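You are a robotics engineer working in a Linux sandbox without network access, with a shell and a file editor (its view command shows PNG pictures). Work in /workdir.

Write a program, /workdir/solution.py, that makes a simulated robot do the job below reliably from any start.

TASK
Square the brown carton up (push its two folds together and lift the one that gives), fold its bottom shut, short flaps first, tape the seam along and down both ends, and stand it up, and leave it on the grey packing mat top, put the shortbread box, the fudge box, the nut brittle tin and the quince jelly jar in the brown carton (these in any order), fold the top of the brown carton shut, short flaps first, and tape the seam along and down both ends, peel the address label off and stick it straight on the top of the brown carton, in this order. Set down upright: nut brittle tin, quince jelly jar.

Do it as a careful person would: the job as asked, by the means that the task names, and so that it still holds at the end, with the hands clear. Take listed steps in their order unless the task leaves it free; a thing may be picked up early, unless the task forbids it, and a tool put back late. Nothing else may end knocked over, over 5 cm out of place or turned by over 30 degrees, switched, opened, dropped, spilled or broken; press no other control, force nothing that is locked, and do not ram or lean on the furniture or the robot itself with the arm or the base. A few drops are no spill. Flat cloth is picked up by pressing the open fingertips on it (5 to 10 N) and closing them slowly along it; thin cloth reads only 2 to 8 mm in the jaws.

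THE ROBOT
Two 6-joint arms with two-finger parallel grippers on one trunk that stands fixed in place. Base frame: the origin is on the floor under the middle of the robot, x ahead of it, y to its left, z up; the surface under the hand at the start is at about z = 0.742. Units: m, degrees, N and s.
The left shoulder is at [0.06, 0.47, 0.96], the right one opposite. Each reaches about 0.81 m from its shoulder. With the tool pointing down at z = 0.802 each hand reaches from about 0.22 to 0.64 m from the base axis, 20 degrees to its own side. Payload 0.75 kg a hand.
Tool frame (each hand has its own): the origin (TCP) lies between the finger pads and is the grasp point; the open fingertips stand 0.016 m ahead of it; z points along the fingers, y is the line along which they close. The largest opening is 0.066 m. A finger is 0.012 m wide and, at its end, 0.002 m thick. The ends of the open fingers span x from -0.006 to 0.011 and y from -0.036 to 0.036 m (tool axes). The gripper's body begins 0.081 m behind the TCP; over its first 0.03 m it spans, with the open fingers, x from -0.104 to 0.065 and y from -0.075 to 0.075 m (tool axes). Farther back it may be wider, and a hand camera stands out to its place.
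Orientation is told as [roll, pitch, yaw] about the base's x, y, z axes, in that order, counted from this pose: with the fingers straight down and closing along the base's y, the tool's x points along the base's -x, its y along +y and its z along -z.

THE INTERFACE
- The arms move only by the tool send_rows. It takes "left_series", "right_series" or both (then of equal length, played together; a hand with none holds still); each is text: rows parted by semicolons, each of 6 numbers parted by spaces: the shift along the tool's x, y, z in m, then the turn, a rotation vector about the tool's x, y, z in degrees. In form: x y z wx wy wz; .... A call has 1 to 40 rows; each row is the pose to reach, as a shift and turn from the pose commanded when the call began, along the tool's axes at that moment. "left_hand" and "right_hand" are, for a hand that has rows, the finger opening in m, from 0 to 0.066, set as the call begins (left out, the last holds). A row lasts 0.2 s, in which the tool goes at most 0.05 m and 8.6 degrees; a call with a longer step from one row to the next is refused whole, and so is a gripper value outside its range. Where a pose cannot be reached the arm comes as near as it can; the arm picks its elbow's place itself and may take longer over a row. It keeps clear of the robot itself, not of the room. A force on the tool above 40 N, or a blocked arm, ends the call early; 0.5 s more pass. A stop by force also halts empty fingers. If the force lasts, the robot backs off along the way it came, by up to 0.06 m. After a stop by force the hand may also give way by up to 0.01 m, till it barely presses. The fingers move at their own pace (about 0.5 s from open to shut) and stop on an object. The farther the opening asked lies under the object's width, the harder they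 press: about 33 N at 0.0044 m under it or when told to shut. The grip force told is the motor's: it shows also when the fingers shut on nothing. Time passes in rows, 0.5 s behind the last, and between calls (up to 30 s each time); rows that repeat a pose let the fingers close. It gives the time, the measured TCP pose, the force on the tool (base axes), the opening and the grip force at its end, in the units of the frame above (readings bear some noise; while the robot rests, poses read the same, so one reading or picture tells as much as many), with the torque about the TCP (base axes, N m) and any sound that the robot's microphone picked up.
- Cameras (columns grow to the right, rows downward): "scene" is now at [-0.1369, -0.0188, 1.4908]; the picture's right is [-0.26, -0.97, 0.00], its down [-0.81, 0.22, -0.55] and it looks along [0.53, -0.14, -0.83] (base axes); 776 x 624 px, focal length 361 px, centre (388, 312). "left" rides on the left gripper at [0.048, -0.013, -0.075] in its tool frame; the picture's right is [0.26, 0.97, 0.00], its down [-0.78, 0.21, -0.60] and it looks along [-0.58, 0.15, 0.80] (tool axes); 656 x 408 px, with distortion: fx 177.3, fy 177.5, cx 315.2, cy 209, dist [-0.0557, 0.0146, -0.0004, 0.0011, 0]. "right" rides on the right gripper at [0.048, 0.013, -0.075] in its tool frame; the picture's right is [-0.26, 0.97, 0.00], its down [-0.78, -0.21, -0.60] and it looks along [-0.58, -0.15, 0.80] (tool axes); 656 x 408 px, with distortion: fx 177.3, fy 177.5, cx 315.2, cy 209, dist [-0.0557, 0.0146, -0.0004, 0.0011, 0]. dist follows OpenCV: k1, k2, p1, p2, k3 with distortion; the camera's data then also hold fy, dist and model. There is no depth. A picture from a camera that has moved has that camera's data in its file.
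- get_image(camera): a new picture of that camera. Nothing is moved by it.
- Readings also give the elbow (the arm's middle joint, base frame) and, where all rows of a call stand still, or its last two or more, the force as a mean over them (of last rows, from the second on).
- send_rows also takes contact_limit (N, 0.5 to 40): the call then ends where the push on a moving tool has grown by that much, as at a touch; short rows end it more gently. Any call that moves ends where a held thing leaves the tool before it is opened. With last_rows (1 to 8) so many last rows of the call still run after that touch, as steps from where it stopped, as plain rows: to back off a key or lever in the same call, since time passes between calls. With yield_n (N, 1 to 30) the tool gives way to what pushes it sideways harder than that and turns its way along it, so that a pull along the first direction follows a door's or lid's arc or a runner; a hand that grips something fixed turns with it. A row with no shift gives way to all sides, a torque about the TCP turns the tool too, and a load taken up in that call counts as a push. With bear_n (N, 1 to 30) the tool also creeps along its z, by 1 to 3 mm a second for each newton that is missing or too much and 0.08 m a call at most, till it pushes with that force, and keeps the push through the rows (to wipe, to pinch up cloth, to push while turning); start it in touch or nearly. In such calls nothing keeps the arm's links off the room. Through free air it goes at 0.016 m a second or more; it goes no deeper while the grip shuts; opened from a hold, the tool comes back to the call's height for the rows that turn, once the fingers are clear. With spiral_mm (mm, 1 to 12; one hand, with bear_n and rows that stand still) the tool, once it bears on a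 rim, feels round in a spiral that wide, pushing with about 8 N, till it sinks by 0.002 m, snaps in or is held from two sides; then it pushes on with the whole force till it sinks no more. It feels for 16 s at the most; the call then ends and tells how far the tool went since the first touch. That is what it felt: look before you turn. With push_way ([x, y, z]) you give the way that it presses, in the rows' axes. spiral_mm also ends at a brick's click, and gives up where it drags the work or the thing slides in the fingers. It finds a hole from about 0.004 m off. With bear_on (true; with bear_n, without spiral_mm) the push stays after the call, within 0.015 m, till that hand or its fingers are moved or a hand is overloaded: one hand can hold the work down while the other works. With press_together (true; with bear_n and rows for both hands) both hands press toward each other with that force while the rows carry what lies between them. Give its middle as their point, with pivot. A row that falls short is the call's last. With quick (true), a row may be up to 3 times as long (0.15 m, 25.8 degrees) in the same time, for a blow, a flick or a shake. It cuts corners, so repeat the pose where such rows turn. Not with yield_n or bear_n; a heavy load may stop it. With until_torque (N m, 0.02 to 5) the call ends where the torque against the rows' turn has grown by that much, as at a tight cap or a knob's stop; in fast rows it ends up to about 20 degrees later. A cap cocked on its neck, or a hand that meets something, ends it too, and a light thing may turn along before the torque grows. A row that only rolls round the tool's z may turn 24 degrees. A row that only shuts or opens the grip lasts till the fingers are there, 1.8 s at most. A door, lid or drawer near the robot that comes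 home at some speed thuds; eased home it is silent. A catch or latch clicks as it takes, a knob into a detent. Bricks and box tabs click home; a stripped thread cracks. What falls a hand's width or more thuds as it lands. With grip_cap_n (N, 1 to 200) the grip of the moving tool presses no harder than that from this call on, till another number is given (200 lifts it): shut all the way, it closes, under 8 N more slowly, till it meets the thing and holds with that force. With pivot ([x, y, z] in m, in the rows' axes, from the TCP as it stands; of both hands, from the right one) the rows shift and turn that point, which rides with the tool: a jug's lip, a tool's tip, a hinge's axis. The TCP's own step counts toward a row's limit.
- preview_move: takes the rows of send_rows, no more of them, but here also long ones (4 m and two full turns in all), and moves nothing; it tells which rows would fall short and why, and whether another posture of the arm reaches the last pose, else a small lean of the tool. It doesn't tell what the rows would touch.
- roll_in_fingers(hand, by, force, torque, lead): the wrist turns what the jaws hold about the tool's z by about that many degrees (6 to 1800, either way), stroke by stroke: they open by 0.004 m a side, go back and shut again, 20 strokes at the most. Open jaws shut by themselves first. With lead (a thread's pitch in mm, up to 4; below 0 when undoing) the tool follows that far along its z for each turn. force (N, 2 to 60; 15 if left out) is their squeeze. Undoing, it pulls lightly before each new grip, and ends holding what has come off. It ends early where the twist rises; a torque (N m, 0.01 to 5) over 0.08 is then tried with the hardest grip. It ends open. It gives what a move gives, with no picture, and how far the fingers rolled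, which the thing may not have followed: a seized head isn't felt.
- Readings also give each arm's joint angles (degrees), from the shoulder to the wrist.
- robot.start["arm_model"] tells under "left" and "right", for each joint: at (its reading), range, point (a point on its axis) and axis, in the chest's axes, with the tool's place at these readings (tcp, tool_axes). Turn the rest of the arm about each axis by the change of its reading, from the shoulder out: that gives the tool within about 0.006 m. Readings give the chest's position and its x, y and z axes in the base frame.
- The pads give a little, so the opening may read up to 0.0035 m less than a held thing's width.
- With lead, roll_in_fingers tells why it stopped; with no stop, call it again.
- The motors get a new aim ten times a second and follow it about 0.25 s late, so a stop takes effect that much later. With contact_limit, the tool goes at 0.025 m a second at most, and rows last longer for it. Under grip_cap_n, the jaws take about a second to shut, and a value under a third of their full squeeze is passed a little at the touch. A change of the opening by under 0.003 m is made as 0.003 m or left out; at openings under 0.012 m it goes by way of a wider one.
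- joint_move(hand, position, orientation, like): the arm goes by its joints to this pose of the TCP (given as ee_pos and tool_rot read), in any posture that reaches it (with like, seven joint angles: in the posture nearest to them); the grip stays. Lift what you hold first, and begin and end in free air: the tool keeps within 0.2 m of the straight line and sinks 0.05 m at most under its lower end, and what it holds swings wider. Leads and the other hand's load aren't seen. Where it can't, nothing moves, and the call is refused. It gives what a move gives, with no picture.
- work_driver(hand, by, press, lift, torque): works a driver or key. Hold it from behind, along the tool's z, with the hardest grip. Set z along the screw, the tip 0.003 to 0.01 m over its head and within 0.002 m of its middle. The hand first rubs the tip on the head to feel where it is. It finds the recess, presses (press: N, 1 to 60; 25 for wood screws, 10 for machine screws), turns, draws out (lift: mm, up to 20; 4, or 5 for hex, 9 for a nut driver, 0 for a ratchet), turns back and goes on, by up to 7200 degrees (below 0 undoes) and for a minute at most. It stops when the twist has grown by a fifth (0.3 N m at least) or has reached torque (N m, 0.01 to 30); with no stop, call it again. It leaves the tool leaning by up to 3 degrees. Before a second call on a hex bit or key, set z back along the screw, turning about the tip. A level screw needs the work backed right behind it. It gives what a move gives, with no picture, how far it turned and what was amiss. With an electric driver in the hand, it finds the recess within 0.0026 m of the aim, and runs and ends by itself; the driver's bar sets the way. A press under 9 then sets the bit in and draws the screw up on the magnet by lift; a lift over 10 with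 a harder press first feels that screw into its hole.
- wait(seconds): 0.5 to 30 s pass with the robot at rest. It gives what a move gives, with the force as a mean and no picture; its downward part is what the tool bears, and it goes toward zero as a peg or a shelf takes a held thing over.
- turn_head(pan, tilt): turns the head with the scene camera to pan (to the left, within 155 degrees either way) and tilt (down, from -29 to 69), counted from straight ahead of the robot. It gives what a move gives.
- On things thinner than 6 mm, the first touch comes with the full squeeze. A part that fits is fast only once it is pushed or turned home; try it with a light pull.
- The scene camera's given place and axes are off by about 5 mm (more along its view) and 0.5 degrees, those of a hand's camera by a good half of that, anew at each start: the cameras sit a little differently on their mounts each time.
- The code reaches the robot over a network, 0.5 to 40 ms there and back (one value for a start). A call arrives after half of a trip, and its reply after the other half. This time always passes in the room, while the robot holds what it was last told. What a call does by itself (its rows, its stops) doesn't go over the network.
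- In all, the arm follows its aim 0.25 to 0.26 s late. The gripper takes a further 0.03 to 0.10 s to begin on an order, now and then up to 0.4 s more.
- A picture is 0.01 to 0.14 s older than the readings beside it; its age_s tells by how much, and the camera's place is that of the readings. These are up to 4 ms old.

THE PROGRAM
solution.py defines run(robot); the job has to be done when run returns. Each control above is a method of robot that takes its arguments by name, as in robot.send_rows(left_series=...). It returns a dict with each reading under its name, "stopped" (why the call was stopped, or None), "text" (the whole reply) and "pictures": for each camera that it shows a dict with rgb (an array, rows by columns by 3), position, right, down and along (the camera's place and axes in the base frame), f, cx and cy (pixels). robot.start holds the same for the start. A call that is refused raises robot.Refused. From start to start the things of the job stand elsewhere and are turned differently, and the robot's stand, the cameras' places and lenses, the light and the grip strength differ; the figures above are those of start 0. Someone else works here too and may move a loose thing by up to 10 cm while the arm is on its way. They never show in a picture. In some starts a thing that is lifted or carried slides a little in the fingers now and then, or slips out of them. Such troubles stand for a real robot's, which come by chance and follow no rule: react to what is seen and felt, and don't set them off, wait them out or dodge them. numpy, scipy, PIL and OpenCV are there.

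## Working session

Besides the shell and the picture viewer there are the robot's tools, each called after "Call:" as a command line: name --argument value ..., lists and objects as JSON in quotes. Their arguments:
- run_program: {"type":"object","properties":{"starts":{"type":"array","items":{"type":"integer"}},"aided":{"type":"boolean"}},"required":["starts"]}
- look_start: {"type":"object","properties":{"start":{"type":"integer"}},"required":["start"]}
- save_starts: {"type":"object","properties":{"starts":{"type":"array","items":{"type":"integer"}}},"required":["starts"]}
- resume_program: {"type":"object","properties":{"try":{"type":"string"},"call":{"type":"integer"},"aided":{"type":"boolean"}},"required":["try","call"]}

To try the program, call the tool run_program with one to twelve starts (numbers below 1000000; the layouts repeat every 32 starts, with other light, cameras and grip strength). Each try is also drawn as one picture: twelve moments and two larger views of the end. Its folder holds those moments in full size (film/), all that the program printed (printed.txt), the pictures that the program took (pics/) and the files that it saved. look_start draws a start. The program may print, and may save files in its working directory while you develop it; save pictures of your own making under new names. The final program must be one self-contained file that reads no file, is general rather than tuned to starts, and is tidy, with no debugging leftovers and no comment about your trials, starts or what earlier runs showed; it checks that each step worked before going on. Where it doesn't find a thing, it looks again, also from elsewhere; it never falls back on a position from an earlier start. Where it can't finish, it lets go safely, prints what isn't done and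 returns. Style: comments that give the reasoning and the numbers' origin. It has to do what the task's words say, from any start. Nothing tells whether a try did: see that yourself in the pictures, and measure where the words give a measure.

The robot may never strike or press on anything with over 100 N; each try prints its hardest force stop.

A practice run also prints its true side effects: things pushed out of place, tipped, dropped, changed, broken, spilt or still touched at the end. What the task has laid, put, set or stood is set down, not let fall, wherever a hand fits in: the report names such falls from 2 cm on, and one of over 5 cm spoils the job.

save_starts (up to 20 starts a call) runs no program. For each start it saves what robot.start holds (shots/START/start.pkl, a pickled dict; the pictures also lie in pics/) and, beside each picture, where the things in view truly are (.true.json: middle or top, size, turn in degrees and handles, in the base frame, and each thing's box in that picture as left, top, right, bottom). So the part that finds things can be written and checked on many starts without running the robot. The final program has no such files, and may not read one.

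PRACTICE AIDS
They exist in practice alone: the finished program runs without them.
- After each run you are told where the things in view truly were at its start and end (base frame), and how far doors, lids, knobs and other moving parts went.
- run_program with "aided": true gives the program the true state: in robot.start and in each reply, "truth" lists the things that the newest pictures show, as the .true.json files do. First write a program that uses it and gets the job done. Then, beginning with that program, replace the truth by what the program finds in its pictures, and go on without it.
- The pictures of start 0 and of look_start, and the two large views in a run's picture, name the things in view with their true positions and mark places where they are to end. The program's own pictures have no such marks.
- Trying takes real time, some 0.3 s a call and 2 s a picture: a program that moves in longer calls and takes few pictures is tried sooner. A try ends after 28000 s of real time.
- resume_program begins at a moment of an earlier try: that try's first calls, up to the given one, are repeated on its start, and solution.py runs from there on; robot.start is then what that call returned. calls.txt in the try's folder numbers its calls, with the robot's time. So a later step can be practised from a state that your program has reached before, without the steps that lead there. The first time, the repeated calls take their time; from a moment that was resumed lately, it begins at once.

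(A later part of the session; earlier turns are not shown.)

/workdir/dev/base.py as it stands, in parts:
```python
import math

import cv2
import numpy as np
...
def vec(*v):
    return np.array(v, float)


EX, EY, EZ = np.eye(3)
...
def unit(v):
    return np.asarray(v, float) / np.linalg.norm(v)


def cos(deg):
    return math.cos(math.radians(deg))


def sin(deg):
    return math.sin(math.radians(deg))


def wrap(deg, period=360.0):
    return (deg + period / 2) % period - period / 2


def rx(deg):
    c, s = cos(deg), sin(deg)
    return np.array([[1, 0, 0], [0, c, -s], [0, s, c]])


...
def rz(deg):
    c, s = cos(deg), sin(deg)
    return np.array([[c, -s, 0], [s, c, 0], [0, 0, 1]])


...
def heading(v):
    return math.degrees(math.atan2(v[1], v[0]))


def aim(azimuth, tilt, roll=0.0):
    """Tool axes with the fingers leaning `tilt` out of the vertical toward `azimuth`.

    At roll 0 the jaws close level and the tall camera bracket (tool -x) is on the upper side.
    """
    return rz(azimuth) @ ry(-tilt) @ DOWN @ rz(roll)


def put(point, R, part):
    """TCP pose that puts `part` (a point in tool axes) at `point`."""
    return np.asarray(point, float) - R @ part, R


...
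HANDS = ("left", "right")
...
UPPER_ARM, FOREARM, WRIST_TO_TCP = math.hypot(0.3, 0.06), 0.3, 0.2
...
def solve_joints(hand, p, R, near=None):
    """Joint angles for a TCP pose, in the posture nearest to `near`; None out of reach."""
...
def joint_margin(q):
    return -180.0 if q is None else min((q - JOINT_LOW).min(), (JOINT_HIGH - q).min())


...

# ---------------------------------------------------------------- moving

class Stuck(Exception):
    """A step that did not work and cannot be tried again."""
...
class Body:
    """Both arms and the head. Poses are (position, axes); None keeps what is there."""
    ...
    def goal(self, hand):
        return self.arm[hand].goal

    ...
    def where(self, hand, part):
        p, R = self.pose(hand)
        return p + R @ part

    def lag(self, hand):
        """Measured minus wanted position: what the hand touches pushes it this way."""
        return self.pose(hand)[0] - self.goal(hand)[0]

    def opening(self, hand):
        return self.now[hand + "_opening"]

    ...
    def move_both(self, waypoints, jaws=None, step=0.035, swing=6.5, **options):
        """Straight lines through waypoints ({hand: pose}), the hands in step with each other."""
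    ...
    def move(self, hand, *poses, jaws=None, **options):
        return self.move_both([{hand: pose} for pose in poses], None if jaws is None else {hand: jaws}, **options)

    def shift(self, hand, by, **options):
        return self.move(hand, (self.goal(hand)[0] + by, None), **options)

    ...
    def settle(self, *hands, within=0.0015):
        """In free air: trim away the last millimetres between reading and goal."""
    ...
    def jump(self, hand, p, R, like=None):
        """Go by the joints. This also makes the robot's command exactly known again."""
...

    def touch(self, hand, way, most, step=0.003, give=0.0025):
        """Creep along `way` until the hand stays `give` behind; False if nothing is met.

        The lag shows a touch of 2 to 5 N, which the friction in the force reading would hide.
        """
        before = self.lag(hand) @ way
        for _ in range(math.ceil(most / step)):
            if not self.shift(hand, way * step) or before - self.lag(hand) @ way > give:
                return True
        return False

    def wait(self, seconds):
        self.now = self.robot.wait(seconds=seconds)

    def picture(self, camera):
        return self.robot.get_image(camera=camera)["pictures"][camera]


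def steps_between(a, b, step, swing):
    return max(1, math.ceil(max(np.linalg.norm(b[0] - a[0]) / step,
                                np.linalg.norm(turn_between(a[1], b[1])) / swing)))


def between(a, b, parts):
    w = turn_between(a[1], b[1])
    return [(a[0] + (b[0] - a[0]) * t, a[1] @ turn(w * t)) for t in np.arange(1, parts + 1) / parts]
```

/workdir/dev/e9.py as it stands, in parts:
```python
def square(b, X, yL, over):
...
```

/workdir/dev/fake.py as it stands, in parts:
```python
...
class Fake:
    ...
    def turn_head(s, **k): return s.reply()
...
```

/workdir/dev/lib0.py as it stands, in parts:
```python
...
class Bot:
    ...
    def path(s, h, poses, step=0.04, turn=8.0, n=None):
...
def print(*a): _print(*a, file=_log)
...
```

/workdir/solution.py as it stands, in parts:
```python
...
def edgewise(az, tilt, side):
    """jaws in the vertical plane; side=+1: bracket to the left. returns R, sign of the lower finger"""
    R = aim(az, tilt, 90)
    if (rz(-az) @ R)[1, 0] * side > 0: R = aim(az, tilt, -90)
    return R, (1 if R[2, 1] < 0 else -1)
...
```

```bash
cd /workdir
python3 - <<'E'
import re
s=open('dev/base.py').read()
s=s.replace('''def put(point, R, part):''','''def flat(azimuth):
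    return vec(cos(azimuth), sin(azimuth), 0)


def tool(pointing, closing, bracket):
    """Tool axes from the fingers' direction, the jaws' line and the side for the tall bracket."""
    z = unit(pointing)
    x = unit(np.cross(closing, z))
    x = -x if x @ bracket > 0 else x
    return np.column_stack([x, np.cross(z, x), z])


def fingertip(y=0.0):
    """The end of a finger that stands `y` beside the tool's middle, in tool axes."""
    return vec(0.002, y, 0.016)


def put(point, R, part):''')
s=s.replace('''# ---------------------------------------------------------------- moving
''','''# ---------------------------------------------------------------- choosing routes

TABLE, MAT = 0.740, 0.741
PLATE_EDGE, PLATE_TOP = 0.18, 0.83  # the robot's own base plate
# Corners of the gripper's body in tool axes: the rail, the hand camera and the tall bracket.
GRIPPER = np.array([(x, side * y, z) for side in (1, -1) for z in (-0.081, -0.111)
                    for x, y in ((0.015, 0.075), (-0.015, 0.075), (0.065, 0.03), (-0.104, 0.025))])


def clearance(p, R, posts=()):
    """Room (m) between the gripper's body and the table, the plate and posts (x, y, radius, top)."""
    points = np.vstack([p + GRIPPER @ R.T, p - R[:, 2] * WRIST_TO_TCP])
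    bulk = np.append(np.zeros(len(GRIPPER)), 0.07)  # the wrist's motors
    room = [points[:, 2] - TABLE, outside(points[:, 0] - PLATE_EDGE, points[:, 2] - PLATE_TOP)]
    room += [outside(np.hypot(*(points[:, :2] - (x, y)).T) - radius, points[:, 2] - top)
             for x, y, radius, top in posts]
    return (np.array(room) - bulk).min()


def outside(beside, above):
    return np.hypot(np.maximum(beside, 0), np.maximum(above, 0)) + np.minimum(np.maximum(beside, above), 0)


def rate_route(hand, poses, posts=(), start=None):
    """How much room a route leaves (degrees in the joints, mm around the gripper), and its first posture."""
    poses = poses[:1] + [pose for a, b in zip(poses, poses[1:]) for pose in between(a, b, steps_between(a, b, 0.05, 12))]
    q = solve_joints(hand, *poses[0])
    if q is None:
        return -180.0, None
    room = 1000 * min(clearance(*pose, posts) for pose in poses)
    best = (-180.0, None)
    for first in [start] if start is not None else (q, wrap(q * vec(1, 1, 1, 1, -1, 1) + vec(0, 0, 0, 180, 0, 180))):
        margin, last = room, first
        for pose in poses:
            q = solve_joints(hand, *pose, last)
            if q is None:
                return -180.0, None
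            # Near its straight posture the wrist would have to whirl round.
            margin, last = min(margin, joint_margin(q), 50 - np.abs(q - last).max()), q
        best = max(best, (margin, first), key=lambda rated: rated[0])
    return best


def choose(hand, route, options, posts=(), enough=10, start=None):
    """The first option whose route leaves enough room, else the roomiest; and its first posture."""
    best = (-180.0, None, None)
    for option in options:
        margin, q = rate_route(hand, route(*option), posts, start)
        if margin > best[0]:
            best = (margin, option, q)
        if margin >= enough:
            break
    note("choose", hand, route.__name__, best)
    if best[0] < -3:
        raise Stuck("the %s hand has no way to %s" % (hand, route.__name__.replace("_", " ")))
    return best[1:]


# ---------------------------------------------------------------- moving
''')
s=s.replace("import math\n","import math\nfrom itertools import product\n",1)
open('dev/base.py','w').write(s)
E
cat > dev/carton.py <<'E'


# ---------------------------------------------------------------- the carton

LONG, SHORT, FLAP, BOARD = 0.22, 0.15, 0.075, 0.004
HINGE = (0.051, 0.047)  # long and short flaps hinge this far from the walls' middle


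class Carton:
    """Where the carton is and how it is folded.

    Its x runs along a long wall and its z toward the end that is being worked on. Walls 0 to 3
    go round z, the long ones first and third; `skew` is the angle inside corner 0. Flap angles
    (0 straight, 90 shut) are listed for the +z end, then for the other end.
    """

    def __init__(self, centre, R, skew=90.0, flaps=np.zeros(8)):
        self.centre, self.R, self.skew, self.flaps = vec(*centre), R, skew, vec(*flaps)

    def but(self, **changes):
        return Carton(**{**vars(self), **changes})

    @property
    def yaw(self):
        return heading(self.R[:, 0])

    def corner(self, i):
        along, across = ((-1, -1), (1, -1), (1, 1), (-1, 1))[i % 4]
        return self.centre + self.R @ (along * LONG * EX + across * SHORT * flat(self.skew)) / 2

    def wall(self, i):
        """Middle of the wall's inner face, its direction and its outward normal."""
        a, b = self.corner(i), self.corner(i + 1)
        return (a + b) / 2, unit(b - a), np.cross(unit(b - a), self.R[:, 2])

    def flap(self, i, angle=None):
        """Middle of the hinge, the way from there to the free edge, and the outer face's normal."""
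        middle, _, out = self.wall(i)
        end = self.R[:, 2] * (1 if i < 4 else -1)
        angle = self.flaps[i] if angle is None else angle
        return (middle + end * HINGE[i % 2] + out * BOARD / 2,
                end * cos(angle) - out * sin(angle), out * cos(angle) + end * sin(angle))


def lying(x, y, yaw, skew):
    """The carton on a long wall, x along `yaw` and its z to the right of that."""
    return Carton((x, y, MAT + BOARD + SHORT * sin(skew) / 2), rz(yaw) @ rx(90), skew)


def on_end(x, y, yaw, skew=90.0, legs=FLAP):
    """The carton with its z up, standing on its lower flaps' edges or (legs=0) on a shut end."""
    return Carton((x, y, MAT + max(legs, BOARD / 2) + HINGE[0]), rz(yaw), skew, [0] * 4 + [0 if legs else 90] * 4)
E
cat > dev/dbg.py <<'E'


import time, pickle, os
np.set_printoptions(precision=4, suppress=True, linewidth=200)
_log = open('log.txt', 'w', buffering=1)
def log(*a): print(*[(np.round(x, 4) if isinstance(x, (np.ndarray, float)) else x) for x in a], file=_log)
def note(*a):
    if a[0] == 'choose': log(a[1][0], a[2], 'room %.0f' % a[3][0], a[3][1], None if a[3][2] is None else a[3][2].round().astype(int))
    else: log(*a)
TRUTH = {}; FAKE = bool(os.environ.get('FAKE'))
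class Spy:
    def __init__(s, r): s.r = r; s.start = r.start; s.Refused = r.Refused; s.n = 0; s.note(r.start)
    def note(s, rep):
        t = rep.get('truth') or []
        if isinstance(t, dict): t = t['things']
        for x in t: TRUTH[x['name']] = dict(x, n=s.n)
        TRUTH['n'] = s.n
    def __getattr__(s, name):
        def f(**k):
            rep = getattr(s.r, name)(**k); s.n += 1; s.note(rep)
            if rep.get('stopped'): log('STOP', s.n, rep['stopped'][:110])
            for l in rep['text'].split('\n'):
                if l and l != 'taken' and 'joints allow' not in l and 'stops so far' not in l and not l.startswith('stopped in') and not l.startswith(('time_s', 'left_', 'right_', 'chest', 'head pan')): log('TEXT', s.n, l[:160])
            return rep
        return f
def snap(b, name, cam='scene'):
    p = b.picture(cam); cv2.imwrite(name + '.png', p['rgb'][:, :, ::-1]); pickle.dump((p, dict(TRUTH), {k: v for k, v in b.now.items() if k != 'pictures'}), open(name + '.pkl', 'wb')); return p
SIDES = ('front', 'right', 'back', 'left'); LAST = [None]
def true_box(T=None):
    """carton frame: x A->B, y front->back, z toward the BOTTOM end"""
    T = T or TRUTH; n = T['n']; pts = []; skew = LAST[0].skew if LAST[0] else 2.0; flaps = LAST[0].flaps.copy() if LAST[0] else np.zeros(8)
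    fresh = {k: x for k, x in T.items() if k != 'n' and x['n'] == n}
    for i, s in enumerate(SIDES):
        x = fresh.get('brown carton %s wall' % s)
        if x: skew = 180 - x['now'] if s == 'back' else x['now']
    m = Carton((0, 0, 0), np.eye(3), skew)
    for i, s in enumerate(SIDES):
        x = fresh.get('brown carton %s wall' % s if i else 'brown carton')
        if x: pts.append((m.wall(i)[0] + 0.002 * m.wall(i)[2], x['centre']))
        for j, e in ((i, 'bottom'), (i + 4, 'top')):
            x = fresh.get('brown carton %s %s flap' % (s, e))
            if x:
                flaps[j] = x['now']; h, d, _ = m.flap(j, x['now']); pts += [(h, x['pivot']), (h + d * 0.0375, x['centre'])]
    if len(pts) < 4: return LAST[0]
    a, c = (np.array(v, float) for v in zip(*pts)); R = Rotation.align_vectors(c - c.mean(0), a - a.mean(0))[0].as_matrix()
    LAST[0] = Carton(c.mean(0) - R @ a.mean(0), R, skew, flaps); return LAST[0]
def flipped(c):
    return Carton(c.centre, c.R @ rx(180), 180 - c.skew, c.flaps[[6, 5, 4, 7, 2, 1, 0, 3]])
def half_turned(c):
    return Carton(c.centre, c.R @ rz(180), c.skew, c.flaps[[2, 3, 0, 1, 6, 7, 4, 5]])
def like(c, prior):
    return max((c, flipped(c), half_turned(c), half_turned(flipped(c))), key=lambda k: np.trace(k.R.T @ prior.R))
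def true_carton(b, prior):
    if FAKE: return prior
    b.picture('scene'); return like(true_box(), prior)
SHOW = []
def show(b, tag=''):
    o = []; n = TRUTH['n']; c = None if FAKE else true_box()
    if c: o.append('c%s yaw%.0f zt%.0f sk%.0f f%s' % (c.centre.round(3), c.yaw, math.degrees(math.acos(np.clip(c.R[2, 2], -1, 1))), c.skew, ','.join('%.0f' % v for v in c.flaps + 0.01)))
    for k in SHOW:
        x = TRUTH.get(k)
        if x and x['n'] == n: o.append('%s%s y%.0f t%s' % (k[-3:], x.get('centre', x.get('top')), x['yaw'], x.get('tilt')))
    L = b.now
    log('#%d' % n, tag, ' '.join(o), '| ' + ' '.join('%s e%s F%s w%.0f' % (h[0], np.round(b.lag(h) * 1000).astype(int), np.round(L[h + '_wrist_force']).astype(int), 1000 * b.opening(h)) for h in HANDS))
def start_no():
    return int(os.environ.get('FAKE') or os.getcwd().split('start')[-1].split('_')[0])
def setup(robot, head=True):
    robot = Spy(robot); b = Body(robot)
    if head:
        robot.turn_head(pan=-5, tilt=50)
        for h in HANDS: b.jump(h, *b.pose(h))
    return b
E
cat > mk <<'E'
#!/bin/bash
cd /workdir; f=""; for x in "$@"; do f="$f dev/$x.py"; done; cat dev/base.py dev/carton.py dev/dbg.py $f > solution.py; python3 -m py_compile solution.py
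E
cat > lg <<'E'
#!/bin/bash
# print the logs of the newest run (all its starts)
cd /workdir; n=$(ls runs | tail -1 | cut -d_ -f1); for r in runs/${n}_*; do echo "== $r"; tail -${1:-60} $r/log.txt | cut -c1-${2:-190}; done
E
chmod +x lg; cat dev/e7.py | head -50; cat tmp/k2.py | head -30
```

```text
def square(b, X, yL):
    w = 0.06
    RL, sL = edgewise(0, 45, -1); RR, sR = edgewise(50, 45, 1)
    OL = vec(0.002, sL * (w / 2 + 0.002), 0.016); OR = vec(0.002, sR * (w / 2 + 0.002), 0.016)
    e = X - 0.126; y1 = yL - 0.12; xr = X - 0.045; yr = yL - 0.37
    b.jump('right', *put([xr, yr, 0.90], RR, OR), like=vec(16,-3,131,-115,-26,2)); b.jump('left', *put([e, y1 + 0.05, 0.90], RL, OL))
    b.move_both([{'left': put([e - 0.018, y1, 0.752], RL, OL), 'right': put([xr, yr - 0.018, 0.752], RR, OR)}], {'left': w, 'right': w})
    b.touch('left', -EZ, 0.035); zl = b.where('left', OL)[2]; b.touch('right', -EZ, 0.035); zr = b.where('right', OR)[2]; log('z', zl, zr)
    b.move_both([{'left': put([e - 0.018, y1, zl + 0.010], RL, OL), 'right': put([xr, yr - 0.018, zr + 0.003], RR, OR)}]); show(b, 'hover')
    x0 = TRUTH['brown carton front bottom flap']['centre'][0]; b.shift('left', 0.012 * EX)
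    for i in range(14):
        b.shift('left', 0.003 * EX)
        if TRUTH['brown carton front bottom flap']['centre'][0] > x0 + 0.0015: break
    b.touch('left', -EZ, 0.02); b.shift('left', -0.018 * EZ); show(b, 'pin'); log(b.where('left', OL))
    b.move('right', put([xr, yr + 0.012, zr + 0.004], RR, OR), step=0.005); show(b, 'under'); f = b.where('right', OR); log(f)
    snap(b, 'r1', 'right')
    def arc(th, out=0.0):
        R = edgewise(50 + min(th, 60) / 3, 45 + min(th, 40) / 2, 1)[0]
        return put([f[0], f[1] + 0.003 + 0.15 * (1 - cos(th)) - out, zr + 0.15 * sin(th) - 0.01 * sin(th)], R, OR)
    for th in (5, 10, 20, 30, 45, 60):
        b.move('right', arc(th), step=0.006); show(b, 'th%d' % th)
        if th > 15 and TRUTH['brown carton left wall']['now'] < 5: snap(b, 's60'); return
    snap(b, 's60')
    b.move('right', arc(50), arc(40), step=0.008); show(b, 'back40')
    b.move('right', arc(30), step=0.008); show(b, 'back30')
    b.move('right', arc(45), arc(60), arc(75), arc(90), step=0.008); show(b, 'th90')
    b.move('right', arc(105), step=0.008); show(b, 'th105'); snap(b, 's105')
    b.move('right', arc(90), step=0.008); show(b, 'back90')
    b.move('right', arc(75), step=0.008); show(b, 'back75')
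    b.move('right', arc(70, 0.04), step=0.008); show(b, 'off'); b.wait(5); show(b, 'wait'); snap(b, 's2')

def gunR(t, phi):
    x = -t * cos(phi) - EZ * sin(phi); y = EZ * cos(phi) - t * sin(phi); return np.stack([x, y, np.cross(x, y)], 1)

def gun(b, X, yL):
    b.move_both([{'right': ([0.36, -0.40, 0.98], aim(5, 0)), 'left': ([X, yL - 0.1, 0.9], aim(-90, 45))}], {'right': 0.045, 'left': 0.06})
    g = dict(centre=[0.479, -0.413, 0.769], yaw=5); G = rz(g['yaw']); roll = vec(*g['centre']) + G @ vec(0.0305, 0.009, 0)
    tcp = roll + G @ vec(-0.078, -0.027, -0.006); R = aim(g['yaw'], 0)
    Rg = aim(0, 32); part = Rg.T @ (vec(0.11, -0.058, 0) - vec(-0.0835, -0.028, -0.006))
    b.move_both([{'right': (tcp - 0.06 * R[:, 2], R), 'left': ([X, yL - 0.1, 0.775], None)}]); b.settle('right')
    b.touch('left', -EZ, 0.04); b.shift('left', -0.012 * EZ)
    b.move('right', (tcp, R), step=0.015)
    b.grip('right', 0.0); show(b, 'grip')
    b.move('right', (tcp + 0.17 * EZ, R), step=0.015); show(b, 'up'); snap(b, 'g2', 'right')
    def at(x, z, phi): return put([x - 0.06, yL - 0.31, z], gunR(-EX, phi) @ Rg, part)
    b.move('right', (vec(0.45, -0.33, 1.02), aim(-10, 0))); b.move('right', at(X + 0.14, 0.86, 50), at(X + 0.08, 0.79, 50)); b.settle('right'); show(b, 'use'); snap(b, 'g3')
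    for k, (phi, deep, x0, x1) in enumerate(((50, 0.018, 0.10, 0.02), (15, 0.008, 0.12, 0.05), (95, 0.008, 0.10, 0.02), (50, 0.008, 0.02, 0.10))):
        b.move('right', at(X + x0, 0.80, phi), at(X + x0, 0.765, phi)); b.move('right', at(X + x0, 0.755 - deep, phi), step=0.005); b.wait(2); show(b, 'press')
        b.move('right', at(X + x1, 0.755 - deep, phi), step=0.006); show(b, 'roll %.4f' % b.opening('right'))
        b.move('right', at(X + x1, 0.80, phi), step=0.01); show(b, 'up'); snap(b, 'h%d' % k)
import sys; sys.path.insert(0,'/workdir/dev')
from base import *
np.set_printoptions(precision=0,suppress=True)
def gunR(t,phi):
    x=-t*cos(phi)-EZ*sin(phi); y=EZ*cos(phi)-t*sin(phi); return np.stack([x,y,np.cross(x,y)],1)
Rg = aim(0, 32); part = Rg.T @ (vec(0.11, -0.058, 0) - vec(-0.0835, -0.028, -0.006))
for hd in range(0,360,15):
  t=rz(hd)[:,0]; C=vec(0.44,-0.2,0.765)
  path=[(C-t*d,50) for d in np.arange(0.06,-0.061,-0.02)]+[(C+t*0.06,p) for p in range(55,171,5)]
  for flip in (0,1):
    q=solve_joints('right',*put(path[0][0],gunR(t,50)@Rg,part))
    if q is None: continue
    if flip: q=wrap(q+vec(0,0,0,180,-2*q[4],180))
    q0=q; s=99
    for p,phi in path:
        q=solve_joints('right',*put(p,gunR(t,phi)@Rg,part),q)
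        if joint_margin(q)<-5: break
        s=min(s,abs(q[4]))
    if phi>120: print(hd,flip,phi,round(s),q0,q)
```

```bash
cd /workdir && python3 - <<'E'
s=open('dev/base.py').read()
a=s.index('    def touch(self'); e=s.index('    def wait(self')
s=s[:a]+'''    def touch(self, hand, way, most, step=0.0025):
        """Creep along `way` until the hand has stood still twice; False if nothing is met.

        This shows a touch of a few newtons, which the friction in the force reading would hide.
        """
        stalls = 0
        for _ in range(math.ceil(most / step)):
            before = self.pose(hand)[0]
            if not self.shift(hand, way * step):
                return True
            stalls = stalls + 1 if (self.pose(hand)[0] - before) @ way < 0.4 * step else 0
            if stalls == 2:
                return True
        return False

'''+s[e:]
s=s.replace('''def put(point, R, part):''','''def edgewise(azimuth, tilt, side):
    """As aim(), with one finger under the other and the bracket to the left (side 1) or right."""
    return aim(azimuth, tilt, 90 * side)


def lower_tip(R, opening):
    return fingertip(-np.sign(R[2, 1]) * (opening / 2 + 0.002))


def put(point, R, part):''')
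open('dev/base.py','w').write(s)
E
python3 - <<'E'
import sys; sys.path.insert(0,'/workdir/dev')
from base import *
print(-edgewise(0,45,1)[:,0])
E
cat > dev/job1.py <<'E'


# ---------------------------------------------------------------- putting the carton up

PARK = {"left": (vec(0.30, 0.33, 1.08), aim(-30, 10)), "right": (vec(0.30, -0.42, 1.08), aim(10, 10))}


def raised(pose, by):
    return pose[0] + by * EZ, pose[1]


def backed(pose, by):
    return pose[0] - by * pose[1][:, 2], pose[1]


def park(b, *hands):
    for hand in hands:
        b.jump(hand, *PARK[hand], like=solve_joints(hand, *PARK[hand]))


def feel_mat(b, hand, point, R, tip):
    """The height at which this fingertip reads when it is on the mat beside `point`."""
    b.move(hand, put((*point[:2], MAT + 0.02), R, tip))
    b.move(hand, put((*point[:2], MAT + 0.008), R, tip), step=0.006)
    if not b.touch(hand, -EZ, 0.03):
        raise Stuck("the %s hand does not find the mat" % hand)
    return b.where(hand, tip)[2]


def open_flat(b, carton, posts):
    along, near = carton.R[:, 0], carton.R[:, 2]
    ahead = heading(-near)
    ledge = carton.corner(0) + 0.07 * along + (HINGE[0] + FLAP) * near

    def pin_the_ledge(turned, tilt):
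        R = edgewise(ahead + turned, tilt, -1)
        return [put(ledge + 0.02 * near + 0.1 * EZ, R, lower_tip(R, 0))] + [
            put(ledge + d * near, R, lower_tip(R, 0)) for d in (0.02, -0.012)]

    pin, q = choose("left", pin_the_ledge, product((-20, -30, -40), (41, 38)), posts, 4)
    above, (_, RL), _ = pin_the_ledge(*pin)
    left_tip = lower_tip(RL, 0)

    def on_the_wall(angle, turned, floor=MAT, out=0.0):
        azimuth, tilt = ahead + turned + min(angle, 60) / 3, 45 + 0.6 * min(angle, 50)
        slope = max(angle, math.degrees(math.atan2(cos(tilt), sin(tilt) * sin(azimuth - ahead))))
        point = carton.corner(1) + 0.03 * near + along * (SHORT * cos(angle) - 0.025 * cos(slope) + BOARD * sin(angle) + out)
        point[2] = floor + max(0.003, SHORT * sin(angle) - 0.025 * sin(slope))
        R = edgewise(azimuth, tilt, 1)
        return put(point, R, lower_tip(R, 0.06))

    def lift_the_fold(turned):
        start = on_the_wall(0, turned, out=0.04)
        return [raised(start, 0.12), start] + [on_the_wall(angle, turned) for angle in range(0, 111, 10)]

    (turned,), q_right = choose("right", lift_the_fold, product((50, 40, 60)), posts, 4)
    b.jump("right", *lift_the_fold(turned)[0], like=q_right)
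    b.jump("left", *above, like=q)
    b.move_both([{}], {"left": 0.0, "right": 0.06})
    p, RR = on_the_wall(0, turned, out=0.04)
    floor = feel_mat(b, "right", p + RR @ lower_tip(RR, 0.06), RR, lower_tip(RR, 0.06))
    b.move("right", on_the_wall(0, turned, floor + 0.003, 0.04))
    mat = feel_mat(b, "left", ledge + 0.02 * near, RL, left_tip)
    b.move("left", put((*(ledge + 0.02 * near)[:2], mat + 0.0075), RL, left_tip))
    b.move("left", put((*(ledge + 0.012 * near)[:2], mat + 0.0075), RL, left_tip))
    b.settle("left", within=0.001)
    b.shift("left", -0.024 * near, step=0.004)
    log('mat', mat, floor, 'hover', b.where('left', left_tip)[2] - mat); show(b, 'nudged')
    b.touch("left", -EZ, 0.02)
    log('ledge', b.where('left', left_tip)[2] - mat)
    b.shift("left", -0.008 * EZ); show(b, 'pin')
    carton = look(b, carton)
    along, near = carton.R[:, 0], carton.R[:, 2]
    b.move("right", on_the_wall(0, turned, floor + 0.001, 0.04))
    b.move("right", on_the_wall(0, turned, floor + 0.001, 0.008), step=0.005); show(b, 'under')
    b.move("right", *[on_the_wall(angle, turned, floor) for angle in (10, 20, 30)], step=0.006); show(b, 'th30')
    if not FAKE and true_box().skew < 10: raise Stuck('no open')
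    b.move("right", *[on_the_wall(angle, turned, floor) for angle in range(40, 111, 10)], step=0.012); show(b, 'th110')
    b.wait(5)
    b.move("right", *[on_the_wall(angle, turned, floor) for angle in range(100, 39, -10)], step=0.02)
    b.move_both([{"right": backed(b.goal("right"), 0.05), "left": raised(backed(b.goal("left"), 0.05), 0.01)}])
    b.move_both([{hand: raised(b.goal(hand), 0.12) for hand in HANDS}]); show(b, 'free')
    park(b, "left")
    return carton.but(skew=42.0, centre=carton.corner(0) + carton.R @ (LONG * EX + SHORT * flat(42)) / 2)


def lowest(carton):
    ends = [hinge + way * FLAP * reach + side * carton.wall(i)[1] * (LONG, SHORT)[i % 2] / 2
            for i in range(8) for hinge, way, _ in [carton.flap(i)] for side in (1, -1) for reach in (0, 1)]
    return min(end[2] for end in ends) - BOARD / 2


def turning(start, end, gap=0.008):
    """Poses of the carton from one rest to another, just clear of the mat in between."""
    poses = []
    for p, R in between((start.centre, start.R), (end.centre, end.R), 9):
        carton = end.but(centre=p, R=R)
        poses.append(carton.but(centre=p + (MAT + gap - lowest(carton)) * EZ))
    return poses


def flap_grip(carton, i, bend, swing, side, offset, at=None):
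    """Jaws on flap i, bent outward by `bend`; the fingers cross its edge `swing` off square."""
    hinge, way, normal = carton.flap(i, -bend)
    edge = carton.wall(i)[1]
    R = tool(edge * sin(swing) - way * cos(swing), normal, edge * side)
    return hinge + carton.flap(i, -bend if at is None else at)[1] * 0.045 + edge * offset, R


def carry_by_flap(b, carton, i, target, posts, offset=0.0):
    def carry_the_carton(bend, swing, side):
        grip = (i, bend, swing, side, offset)
        start, end = flap_grip(carton, *grip, at=0), flap_grip(target, *grip, at=0)
        return ([backed(start, 0.075), start, flap_grip(carton, *grip)]
                + [flap_grip(pose, *grip) for pose in turning(carton, target)]
                + [flap_grip(target, *grip), end, backed(end, 0.08)])

    options = product((20, 30, 10), (30, -30, 45, -45, 15, -15, 60, -60), (1, -1))
    option, q = choose("right", carry_the_carton, options, posts, 8)
    route = carry_the_carton(*option)
    b.jump("right", *raised(route[0], 0.06), like=q)
    b.move("right", *route[:2], jaws=0.06); show(b, 'astride')
    b.move("right", route[2], route[2], route[2], jaws=0.0); show(b, 'grip')
    b.move("right", *route[3:7], step=0.02, swing=4); show(b, 'half')
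    b.move("right", *route[7:-3], step=0.02, swing=4); show(b, 'over')
    b.move("right", route[-3], step=0.005); show(b, 'down')
    b.move("right", route[-2], route[-2], route[-2], jaws=0.06); show(b, 'let go')
    b.move("right", route[-1]); show(b, 'away')
    return target


def push_folds(b, carton, yaw, hold):
    """Push the two sharp corners of the standing carton together, to the creases' stop at 135 degrees."""
    def at_corner(hand, skew, tilt, out=0.0):
        share = np.clip((skew - carton.skew) / (135 - carton.skew), 0, 1)
        shape = carton.but(skew=skew, R=rz(carton.yaw + share * wrap(yaw - carton.yaw)))
        i = 0 if hand == "left" else 2
        inward = shape.yaw + skew / 2 + 90 * i
        point = shape.corner(i) + flat(inward) * ((0.026 * cos(skew / 2) - BOARD) / sin(skew / 2) - out) + 0.02 * EZ
        return put(point, aim(inward - 12 * share, tilt), fingertip())

    skews = np.linspace(carton.skew, 138, 10)
    tilts = {}
    for hand in HANDS:
        def push_a_fold(tilt):
            start = at_corner(hand, carton.skew, tilt, 0.06)
            return [raised(start, 0.15), start] + [at_corner(hand, skew, tilt) for skew in skews]
        (tilts[hand],), q = choose(hand, push_a_fold, product((60, 50, 70, 40)))
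        b.jump(hand, *push_a_fold(tilts[hand])[0], like=q)

    def both(skew, out=0.0):
        return {hand: at_corner(hand, skew, tilts[hand], out) for hand in HANDS}

    b.move_both([both(carton.skew, 0.06)], {hand: 0.05 for hand in HANDS}); show(b, 'beside')
    b.move_both([both(skew) for skew in skews[:5]], step=0.008); show(b, 'mid')
    b.move_both([both(skew) for skew in skews[5:]], step=0.008); show(b, 'over')
    b.wait(hold); show(b, 'held')
    b.move_both([both(138, out) for out in (0.03, 0.07)], step=0.01); show(b, 'eased')
    b.move_both([both(138, 0.11)])
    b.move_both([{hand: raised(b.goal(hand), 0.15) for hand in HANDS}]); show(b, 'free')
    return carton.but(skew=90.0, R=rz(yaw))


def side_of(carton, flaps, hand):
    """Which of these flaps faces this hand's side."""
    return max(flaps, key=lambda i: carton.wall(i)[2] @ (EY if hand == "left" else -EY))


def fold_short_flaps(b, carton, hold):
    def on_flap(i, angle, roll, last, out=0.0):
        share = min(angle, 135) / 135
        hinge, way, normal = carton.flap(i, angle)
        R = aim(heading(-carton.wall(i)[2]), 55 + share * (last - 55), roll)
        return put(hinge + way * (0.055 - 0.02 * share) + normal * (0.005 + out), R, fingertip())

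    angles = np.linspace(0, 140, 11)
    plan = {}
    for hand in HANDS:
        i = side_of(carton, (1, 3), hand)

        def fold_a_short_flap(roll, last):
            start, end = on_flap(i, 0, roll, last, 0.025), on_flap(i, 140, roll, last)
            return [raised(start, 0.06), start] + [on_flap(i, angle, roll, last) for angle in angles] + [backed(end, 0.1)]
        option, q = choose(hand, fold_a_short_flap, ((180, 28), (0, 20), (180, 35), (0, 28)))
        plan[hand] = fold_a_short_flap(*option)
        b.jump(hand, *plan[hand][0], like=q)
    route = [dict(zip(HANDS, poses)) for poses in zip(plan["left"], plan["right"])]
    b.move_both(route[1:2], {hand: 0.02 for hand in HANDS}); show(b, 'beside')
    b.move_both(route[2:6], step=0.008); show(b, 'f42')
    b.move_both(route[6:9], step=0.008); show(b, 'f84')
    b.move_both(route[9:-1], step=0.006); show(b, 'f140')
    b.wait(hold)
    b.move_both(route[-1:], step=0.02); show(b, 'free')
    return carton.but(flaps=carton.flaps + [0, 90, 0, 90, 0, 0, 0, 0])
E
cat > dev/e11.py <<'E'


look = true_carton
def run(robot):
    b = setup(robot); m = TRUTH['grey packing mat top']['top']
    park(b, *HANDS)
    posts = [(*TRUTH[k]['centre'][:2], 0.04, 0.80) for k in ('nut brittle tin', 'fudge box')] + [(m[0] + 0.05, m[1] - 0.29, 0.055, 0.80)]
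    try:
        c = look(b, lying(m[0], m[1], -90, 2)); show(b, 'flat')
        c = look(b, open_flat(b, c, posts)); show(b, 'B')
        c = carry_by_flap(b, c, 2, on_end(0.40, -0.13, -100, 50), posts, 0.03); park(b, 'right'); c = look(b, c); show(b, 'C')
        c = push_folds(b, c, -100, {3: 2, 35: 10, 67: 25}[start_no()]); park(b, *HANDS); c = look(b, c); show(b, 'D')
        c = fold_short_flaps(b, c, 3); park(b, *HANDS); c = look(b, c); show(b, 'E'); snap(b, 'E')
    except Stuck as e: log('STUCK', e)
E
./mk job1 e11 && python3 dev/fake.py 3 && grep -v '^#' tmp/fake/log.txt
```

```text
[ 4.32978028e-17 -1.00000000e+00  4.32978028e-17]
fake 3 ok: calls 55 time 85
l pin_the_ledge room 7 (-30, 38) [ 70  26 102 129 -31 -10]
r lift_the_fold room 16 (50,) [ 10   4 131  77  28 -16]
mat 0.743 0.743 hover 0.0075
ledge 0.0
r carry_the_carton room 15 (20, 60, 1) [ 33  29 149 -28 -78 -71]
l push_a_fold room 29 (60,) [  43    3  109 -113  -30   99]
r push_a_fold room 21 (60,) [  -3   15   92   56   96 -114]
STUCK the right hand cannot reach [ 0.539 -0.255  0.897] None
```

```bash
cd /workdir && sed -i 's/return aim(azimuth, tilt, 90 \* side)/return aim(azimuth, tilt, -90 * side)/' dev/base.py && python3 - <<'E'
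s=open('dev/job1.py').read()
s=s.replace('''    b.move_both([both(138, out) for out in (0.03, 0.07)], step=0.01); show(b, 'eased')
    b.move_both([both(138, 0.11)])
''','''    b.move_both([both(skew) for skew in skews[::-1]], step=0.012); show(b, 'eased')
''')
s=s.replace("shape = carton.but(skew=skew, R=rz(carton.yaw + share * wrap(yaw - carton.yaw)))","shape = carton.but(skew=skew)")
s=s.replace("def push_folds(b, carton, yaw, hold)","def push_folds(b, carton, hold)").replace("return carton.but(skew=90.0, R=rz(yaw))","return carton.but(skew=90.0)")
open('dev/job1.py','w').write(s)
E
sed -i 's/push_folds(b, c, -100, /push_folds(b, c, /' dev/e11.py
./mk job1 e11 && python3 dev/fake.py 3 && grep -v '^#' tmp/fake/log.txt
```

```text
fake 3 ok: calls 68 time 110
l pin_the_ledge room 1 (-30, 38) [ 71  27 101 -50  32 -10]
r lift_the_fold room 25 (50,) [  10    4  132 -103  -28  -16]
mat 0.743 0.743 hover 0.0075
ledge 0.0
r carry_the_carton room 15 (20, 60, 1) [ 33  29 149 -28 -78 -71]
l push_a_fold room 29 (60,) [  43    3  109 -113  -30   99]
r push_a_fold room 21 (60,) [  -3   15   92   56   96 -114]
l fold_a_short_flap room 23 (180, 28) [36 27 72 55 64 97]
r fold_a_short_flap room 41 (180, 28) [  5 -10 122  60  65  79]
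```

Call:
run_program --starts '[3,35,67]' --aided true

```text
start 3: the program crashed; ended at 6 s after 6 calls; force stops 0; side effects: none; picture: runs/021_start3/film.png
truly, at the start (base frame, m): grey packing mat top top [0.46, -0.11, 0.741], turned -90.0 degrees; shortbread box middle [0.375, 0.25, 0.76], turned -2.0 degrees; brown carton inside top [0.415, -0.035, 0.82], turned -90.0 degrees; fudge box middle [0.316, 0.156, 0.758], turned 25.0 degrees; nut brittle tin middle [0.424, 0.127, 0.771], turned -161.0 degrees; quince jelly jar middle [0.48, 0.274, 0.769], turned -54.0 degrees; address label middle [0.58, 0.2, 0.815], turned -90.0 degrees; brown carton front bottom flap middle [0.371, -0.035, 0.743], turned to 0.0 degrees (shut 90.0, open 0.0); brown carton left bottom flap middle [0.375, 0.0, 0.75], turned to 0.0 degrees (shut 90.0, open 0.0); brown carton back bottom flap middle [0.371, -0.185, 0.752], turned to 0.0 degrees (shut 90.0, open 0.0); brown carton left wall middle [0.46, 0.0, 0.75], turned to 2.0 degrees (shut 90.0, open 0.0); brown carton back wall middle [0.46, -0.185, 0.752], turned to 178.0 degrees (shut 90.0, open 0.0); label feeder middle [0.606, 0.2, 0.777], turned -90.0 degrees; brown carton left top flap middle [0.545, 0.0, 0.75], turned to 0.0 degrees (shut 90.0, open 0.0); brown carton front top flap middle [0.549, -0.035, 0.743], turned to 0.0 degrees (shut 90.0, open 0.0); brown carton back top flap middle [0.549, -0.185, 0.752], turned to 0.0 degrees (shut 90.0, open 0.0)
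truly, at the end (base frame, m): grey packing mat top top [0.46, -0.11, 0.741], turned -90.0 degrees; shortbread box middle [0.375, 0.25, 0.76], turned -2.0 degrees; brown carton inside top [0.415, -0.035, 0.82], turned -90.0 degrees; fudge box middle [0.316, 0.156, 0.758], turned 25.0 degrees; nut brittle tin middle [0.424, 0.127, 0.771], turned -161.0 degrees; quince jelly jar middle [0.48, 0.274, 0.769], turned -54.0 degrees; address label middle [0.58, 0.2, 0.815], turned -90.0 degrees; red tape gun middle [0.479, -0.413, 0.769], turned 5.0 degrees; brown carton back bottom flap middle [0.371, -0.185, 0.752], turned to 0.0 degrees (shut 90.0, open 0.0); yellow dot key middle [0.322, -0.705, 0.749], turned 0.0 degrees; blue dot key middle [0.38, -0.705, 0.749], turned 0.0 degrees; brown carton back wall middle [0.46, -0.185, 0.752], turned to 178.0 degrees (shut 90.0, open 0.0); pink dot key middle [0.425, -0.705, 0.749], turned 0.0 degrees; label feeder middle [0.606, 0.2, 0.777], turned -90.0 degrees
truly, parts that move: brown carton front bottom flap turns from 90 (shut) to 0 (open) degrees: 0 at the start, 0 to 0 on the way, 0 at the end; brown carton left bottom flap turns from 90 (shut) to 0 (open) degrees: 0 at the start, 0 to 0 on the way, 0 at the end; brown carton back bottom flap turns from 90 (shut) to 0 (open) degrees: 0 at the start, 0 to 0 on the way, 0 at the end; brown carton left wall turns from 90 (shut) to 0 (open) degrees: 2 at the start, 2 to 2 on the way, 2 at the end; brown carton back wall turns from 90 (shut) to 0 (open) degrees: 178 at the start, 178 to 178 on the way, 178 at the end; brown carton left top flap turns from 90 (shut) to 0 (open) degrees: 0 at the start, 0 to 0 on the way, 0 at the end; brown carton front top flap turns from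 90 (shut) to 0 (open) degrees: 0 at the start, 0 to 0 on the way, 0 at the end; brown carton back top flap turns from 90 (shut) to 0 (open) degrees: 0 at the start, 0 to 0 on the way, 0 at the end
Traceback (most recent call last):
  File "solution.py", line 724, in run
    c = look(b, lying(m[0], m[1], -90, 2)); show(b, 'flat')
  File "solution.py", line 505, in true_carton
    b.picture('scene'); return like(true_box(), prior)
                               ~~~~^^^^^^^^^^^^^^^^^^^
  File "solution.py", line 502, in like
    return max((c, flipped(c), half_turned(c), half_turned(flipped(c))), key=lambda k: np.trace(k.R.T @ prior.R))
                   ~~~~~~~^^^
  File "solution.py", line 498, in flipped
    return Carton(c.centre, c.R @ rx(180), 180 - c.skew, c.flaps[[6, 5, 4, 7, 2, 1, 0, 3]])
                  ^^^^^^^^
AttributeError: 'NoneType' object has no attribute 'centre'

start 35: the program ran to its end; ended at 41 s after 42 calls; force stops 0; side effects: parcel right is still touched; parcel left bottom is still touched; picture: runs/021_start35/film.png
truly, at the start (base frame, m): brown carton middle [0.46, -0.035, 0.743], turned -90.0 degrees; grey packing mat top top [0.46, -0.11, 0.741], turned -90.0 degrees; shortbread box middle [0.375, 0.25, 0.76], turned -2.0 degrees; brown carton inside top [0.415, -0.035, 0.82], turned -90.0 degrees; fudge box middle [0.316, 0.156, 0.758], turned 25.0 degrees; nut brittle tin middle [0.424, 0.127, 0.771], turned -161.0 degrees; quince jelly jar middle [0.48, 0.274, 0.769], turned -54.0 degrees; address label middle [0.58, 0.2, 0.815], turned -90.0 degrees; brown carton front bottom flap middle [0.371, -0.035, 0.743], turned to 0.0 degrees (shut 90.0, open 0.0); brown carton left bottom flap middle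 [0.375, 0.0, 0.75], turned to 0.0 degrees (shut 90.0, open 0.0); brown carton back bottom flap middle [0.371, -0.185, 0.752], turned to 0.0 degrees (shut 90.0, open 0.0); brown carton left wall middle [0.46, 0.0, 0.75], turned to 2.0 degrees (shut 90.0, open 0.0); brown carton back wall middle [0.46, -0.185, 0.752], turned to 178.0 degrees (shut 90.0, open 0.0); brown carton left top flap middle [0.545, 0.0, 0.75], turned to 0.0 degrees (shut 90.0, open 0.0); brown carton front top flap middle [0.549, -0.035, 0.743], turned to 0.0 degrees (shut 90.0, open 0.0); brown carton back top flap middle [0.549, -0.185, 0.752], turned to 0.0 degrees (shut 90.0, open 0.0)
truly, at the end (base frame, m): brown carton middle [0.453, -0.033, 0.809], turned -85.0 degrees; grey packing mat top top [0.46, -0.11, 0.741], turned -90.0 degrees; shortbread box middle [0.375, 0.25, 0.76], turned -2.0 degrees; brown carton inside top [0.375, -0.039, 0.851], turned -85.0 degrees; fudge box middle [0.316, 0.156, 0.758], turned 25.0 degrees; nut brittle tin middle [0.424, 0.127, 0.771], turned -161.0 degrees; quince jelly jar middle [0.48, 0.274, 0.769], turned -54.0 degrees; address label middle [0.58, 0.2, 0.815], turned -90.0 degrees; brown carton left bottom flap middle [0.375, -0.004, 0.77], turned to 0.2 degrees (shut 90.0, open 0.0); brown carton front bottom flap middle [0.378, -0.039, 0.762], turned to 0.3 degrees (shut 90.0, open 0.0); brown carton right wall middle [0.467, -0.217, 0.811], turned to 2.0 degrees (shut 90.0, open 0.0); brown carton back wall middle [0.461, -0.183, 0.817], turned to 178.0 degrees (shut 90.0, open 0.0); brown carton right bottom flap middle [0.395, -0.223, 0.767], turned to -0.0 degrees (shut 90.0, open 0.0); brown carton right top flap middle [0.539, -0.211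, 0.855], turned to -0.0 degrees (shut 90.0, open 0.0); brown carton left wall middle [0.447, 0.002, 0.814], turned to 2.0 degrees (shut 90.0, open 0.0); red tape gun middle [0.479, -0.413, 0.769], turned 5.0 degrees
truly, parts that move: brown carton front bottom flap turns from 90 (shut) to 0 (open) degrees: 0 at the start, -0.1 to 0.3 on the way, 0.3 at the end; brown carton left bottom flap turns from 90 (shut) to 0 (open) degrees: 0 at the start, 0 to 0.6 on the way, 0.2 at the end; brown carton back bottom flap turns from 90 (shut) to 0 (open) degrees: 0 at the start, 0 to 0 on the way, 0 at the end; brown carton left wall turns from 90 (shut) to 0 (open) degrees: 2 at the start, 2 to 2 on the way, 2 at the end; brown carton back wall turns from 90 (shut) to 0 (open) degrees: 178 at the start, 178 to 178 on the way, 178 at the end; brown carton left top flap turns from 90 (shut) to 0 (open) degrees: 0 at the start, 0 to 0 on the way, 0 at the end; brown carton front top flap turns from 90 (shut) to 0 (open) degrees: 0 at the start, 0 to 0 on the way, 0 at the end; brown carton back top flap turns from 90 (shut) to 0 (open) degrees: 0 at the start, 0 to 0 on the way, 0 at the end

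start 67: the program ran to its end; ended at 40 s after 40 calls; force stops 0; side effects: none; picture: runs/021_start67/film.png
truly, at the start (base frame, m): brown carton middle [0.46, -0.035, 0.743], turned -90.0 degrees; grey packing mat top top [0.46, -0.11, 0.741], turned -90.0 degrees; shortbread box middle [0.375, 0.25, 0.76], turned -2.0 degrees; brown carton inside top [0.415, -0.035, 0.82], turned -90.0 degrees; fudge box middle [0.316, 0.156, 0.758], turned 25.0 degrees; nut brittle tin middle [0.424, 0.127, 0.771], turned -161.0 degrees; quince jelly jar middle [0.48, 0.274, 0.769], turned -54.0 degrees; address label middle [0.58, 0.2, 0.815], turned -90.0 degrees; brown carton back bottom flap middle [0.371, -0.185, 0.752], turned to 0.0 degrees (shut 90.0, open 0.0); brown carton front bottom flap middle [0.371, -0.035, 0.743], turned to 0.0 degrees (shut 90.0, open 0.0); brown carton left bottom flap middle [0.375, 0.0, 0.75], turned to 0.0 degrees (shut 90.0, open 0.0); brown carton back wall middle [0.46, -0.185, 0.752], turned to 178.0 degrees (shut 90.0, open 0.0); brown carton left wall middle [0.46, 0.0, 0.75], turned to 2.0 degrees (shut 90.0, open 0.0); brown carton back top flap middle [0.549, -0.185, 0.752], turned to 0.0 degrees (shut 90.0, open 0.0); brown carton front top flap middle [0.549, -0.035, 0.743], turned to 0.0 degrees (shut 90.0, open 0.0); brown carton left top flap middle [0.545, 0.0, 0.75], turned to 0.0 degrees (shut 90.0, open 0.0)
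truly, at the end (base frame, m): brown carton middle [0.452, -0.025, 0.822], turned -82.0 degrees; grey packing mat top top [0.46, -0.11, 0.741], turned -90.0 degrees; shortbread box middle [0.375, 0.25, 0.76], turned -2.0 degrees; brown carton inside top [0.37, -0.037, 0.854], turned -82.0 degrees; fudge box middle [0.316, 0.156, 0.758], turned 25.0 degrees; nut brittle tin middle [0.424, 0.127, 0.771], turned -161.0 degrees; quince jelly jar middle [0.48, 0.274, 0.769], turned -54.0 degrees; address label middle [0.58, 0.2, 0.815], turned -90.0 degrees; brown carton left bottom flap middle [0.377, -0.001, 0.774], turned to 0.5 degrees (shut 90.0, open 0.0); brown carton front bottom flap middle [0.383, -0.035, 0.766], turned to -0.1 degrees (shut 90.0, open 0.0); brown carton right wall middle [0.477, -0.209, 0.824], turned to 2.0 degrees (shut 90.0, open 0.0); brown carton back wall middle [0.468, -0.174, 0.829], turned to 178.0 degrees (shut 90.0, open 0.0); brown carton left wall middle [0.443, 0.009, 0.827], turned to 2.0 degrees (shut 90.0, open 0.0); brown carton right top flap middle [0.542, -0.199, 0.877], turned to -0.0 degrees (shut 90.0, open 0.0); brown carton back bottom flap middle [0.399, -0.184, 0.774], turned to 0.0 degrees (shut 90.0, open 0.0); red tape gun middle [0.479, -0.413, 0.769], turned 5.0 degrees
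truly, parts that move: brown carton back bottom flap turns from 90 (shut) to 0 (open) degrees: 0 at the start, 0 to 0 on the way, 0 at the end; brown carton front bottom flap turns from 90 (shut) to 0 (open) degrees: 0 at the start, -0.1 to 0 on the way, -0.1 at the end; brown carton left bottom flap turns from 90 (shut) to 0 (open) degrees: 0 at the start, 0 to 0.6 on the way, 0.5 at the end; brown carton back wall turns from 90 (shut) to 0 (open) degrees: 178 at the start, 178 to 178 on the way, 178 at the end; brown carton left wall turns from 90 (shut) to 0 (open) degrees: 2 at the start, 2 to 2 on the way, 2 at the end; brown carton back top flap turns from 90 (shut) to 0 (open) degrees: 0 at the start, 0 to 0 on the way, 0 at the end; brown carton front top flap turns from 90 (shut) to 0 (open) degrees: 0 at the start, 0 to 0 on the way, 0 at the end; brown carton left top flap turns from 90 (shut) to 0 (open) degrees: 0 at the start, 0 to 0 on the way, 0 at the end
```

```bash
cd /workdir && ./lg
```

```text
== runs/021_start3
== runs/021_start35
#6 flat c[ 0.46  -0.11   0.748] yaw-90 zt90 sk2 f0,0,0,0,0,0,0,0 | l e[ 1  0 -5] F[ 4 -2  3] w66 r e[ 2  1 -3] F[4 1 2] w66
l pin_the_ledge room 1 (-30, 38) [ 71  27 101 -50  32 -10]
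r lift_the_fold room 25 (50,) [  10    4  132 -102  -28  -16]
mat 0.7444 0.7397 hover 0.0105
#33 nudged c[ 0.46  -0.11   0.748] yaw-90 zt90 sk2 f0,0,0,0,0,0,0,0 | l e[1 0 3] F[-2  4  3] w0 r e[1 0 2] F[ 1  0 -4] w60
ledge 0.0056
#38 pin c[ 0.463 -0.114  0.748] yaw-90 zt90 sk2 f-0,0,0,1,0,0,0,0 | l e[ 4 -5 15] F[-5  7 15] w0 r e[1 0 2] F[ 2  1 -2] w60
#41 under c[ 0.464 -0.115  0.748] yaw-90 zt90 sk2 f-0,0,0,1,0,0,0,0 | l e[ 4 -5 15] F[-4  7 14] w0 r e[3 0 0] F[-4 -2  3] w60
#42 th30 c[ 0.457 -0.108  0.813] yaw-85 zt122 sk2 f0,0,0,0,0,0,0,0 | l e[ 5 -7 20] F[-12  16  25] w0 r e[ 12 -21  -3] F[ 6 -8 -9] w61
STUCK no open
== runs/021_start67
#6 flat c[ 0.46  -0.11   0.748] yaw-90 zt90 sk2 f0,0,0,0,0,0,0,0 | l e[ 1 -1 -5] F[ 3 -2  3] w66 r e[ 1  1 -3] F[4 0 3] w66
l pin_the_ledge room 1 (-30, 38) [ 71  27 101 -50  32 -10]
r lift_the_fold room 25 (50,) [  10    4  132 -102  -28  -16]
mat 0.7444 0.7394 hover 0.0058
#33 nudged c[ 0.462 -0.111  0.748] yaw-90 zt90 sk2 f0,0,0,0,0,0,0,0 | l e[-3 -2 -2] F[-3  5  4] w0 r e[0 0 1] F[ 1  1 -4] w60
ledge 0.0055
#36 pin c[ 0.465 -0.115  0.748] yaw-90 zt90 sk2 f-0,0,0,1,0,0,0,0 | l e[ 1 -6 10] F[-5  8 17] w0 r e[0 0 1] F[ 1  0 -3] w60
#39 under c[ 0.465 -0.115  0.748] yaw-90 zt90 sk2 f-0,0,0,1,0,0,0,0 | l e[ 1 -6 10] F[-5  6 15] w0 r e[1 0 0] F[-2 -2  1] w60
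#40 th30 c[ 0.46  -0.1    0.825] yaw-82 zt129 sk2 f-0,0,0,1,0,0,0,0 | l e[ 2 -7 11] F[-5  4 13] w0 r e[  9 -15   0] F[ 5 -5 -6] w61
STUCK no open
```

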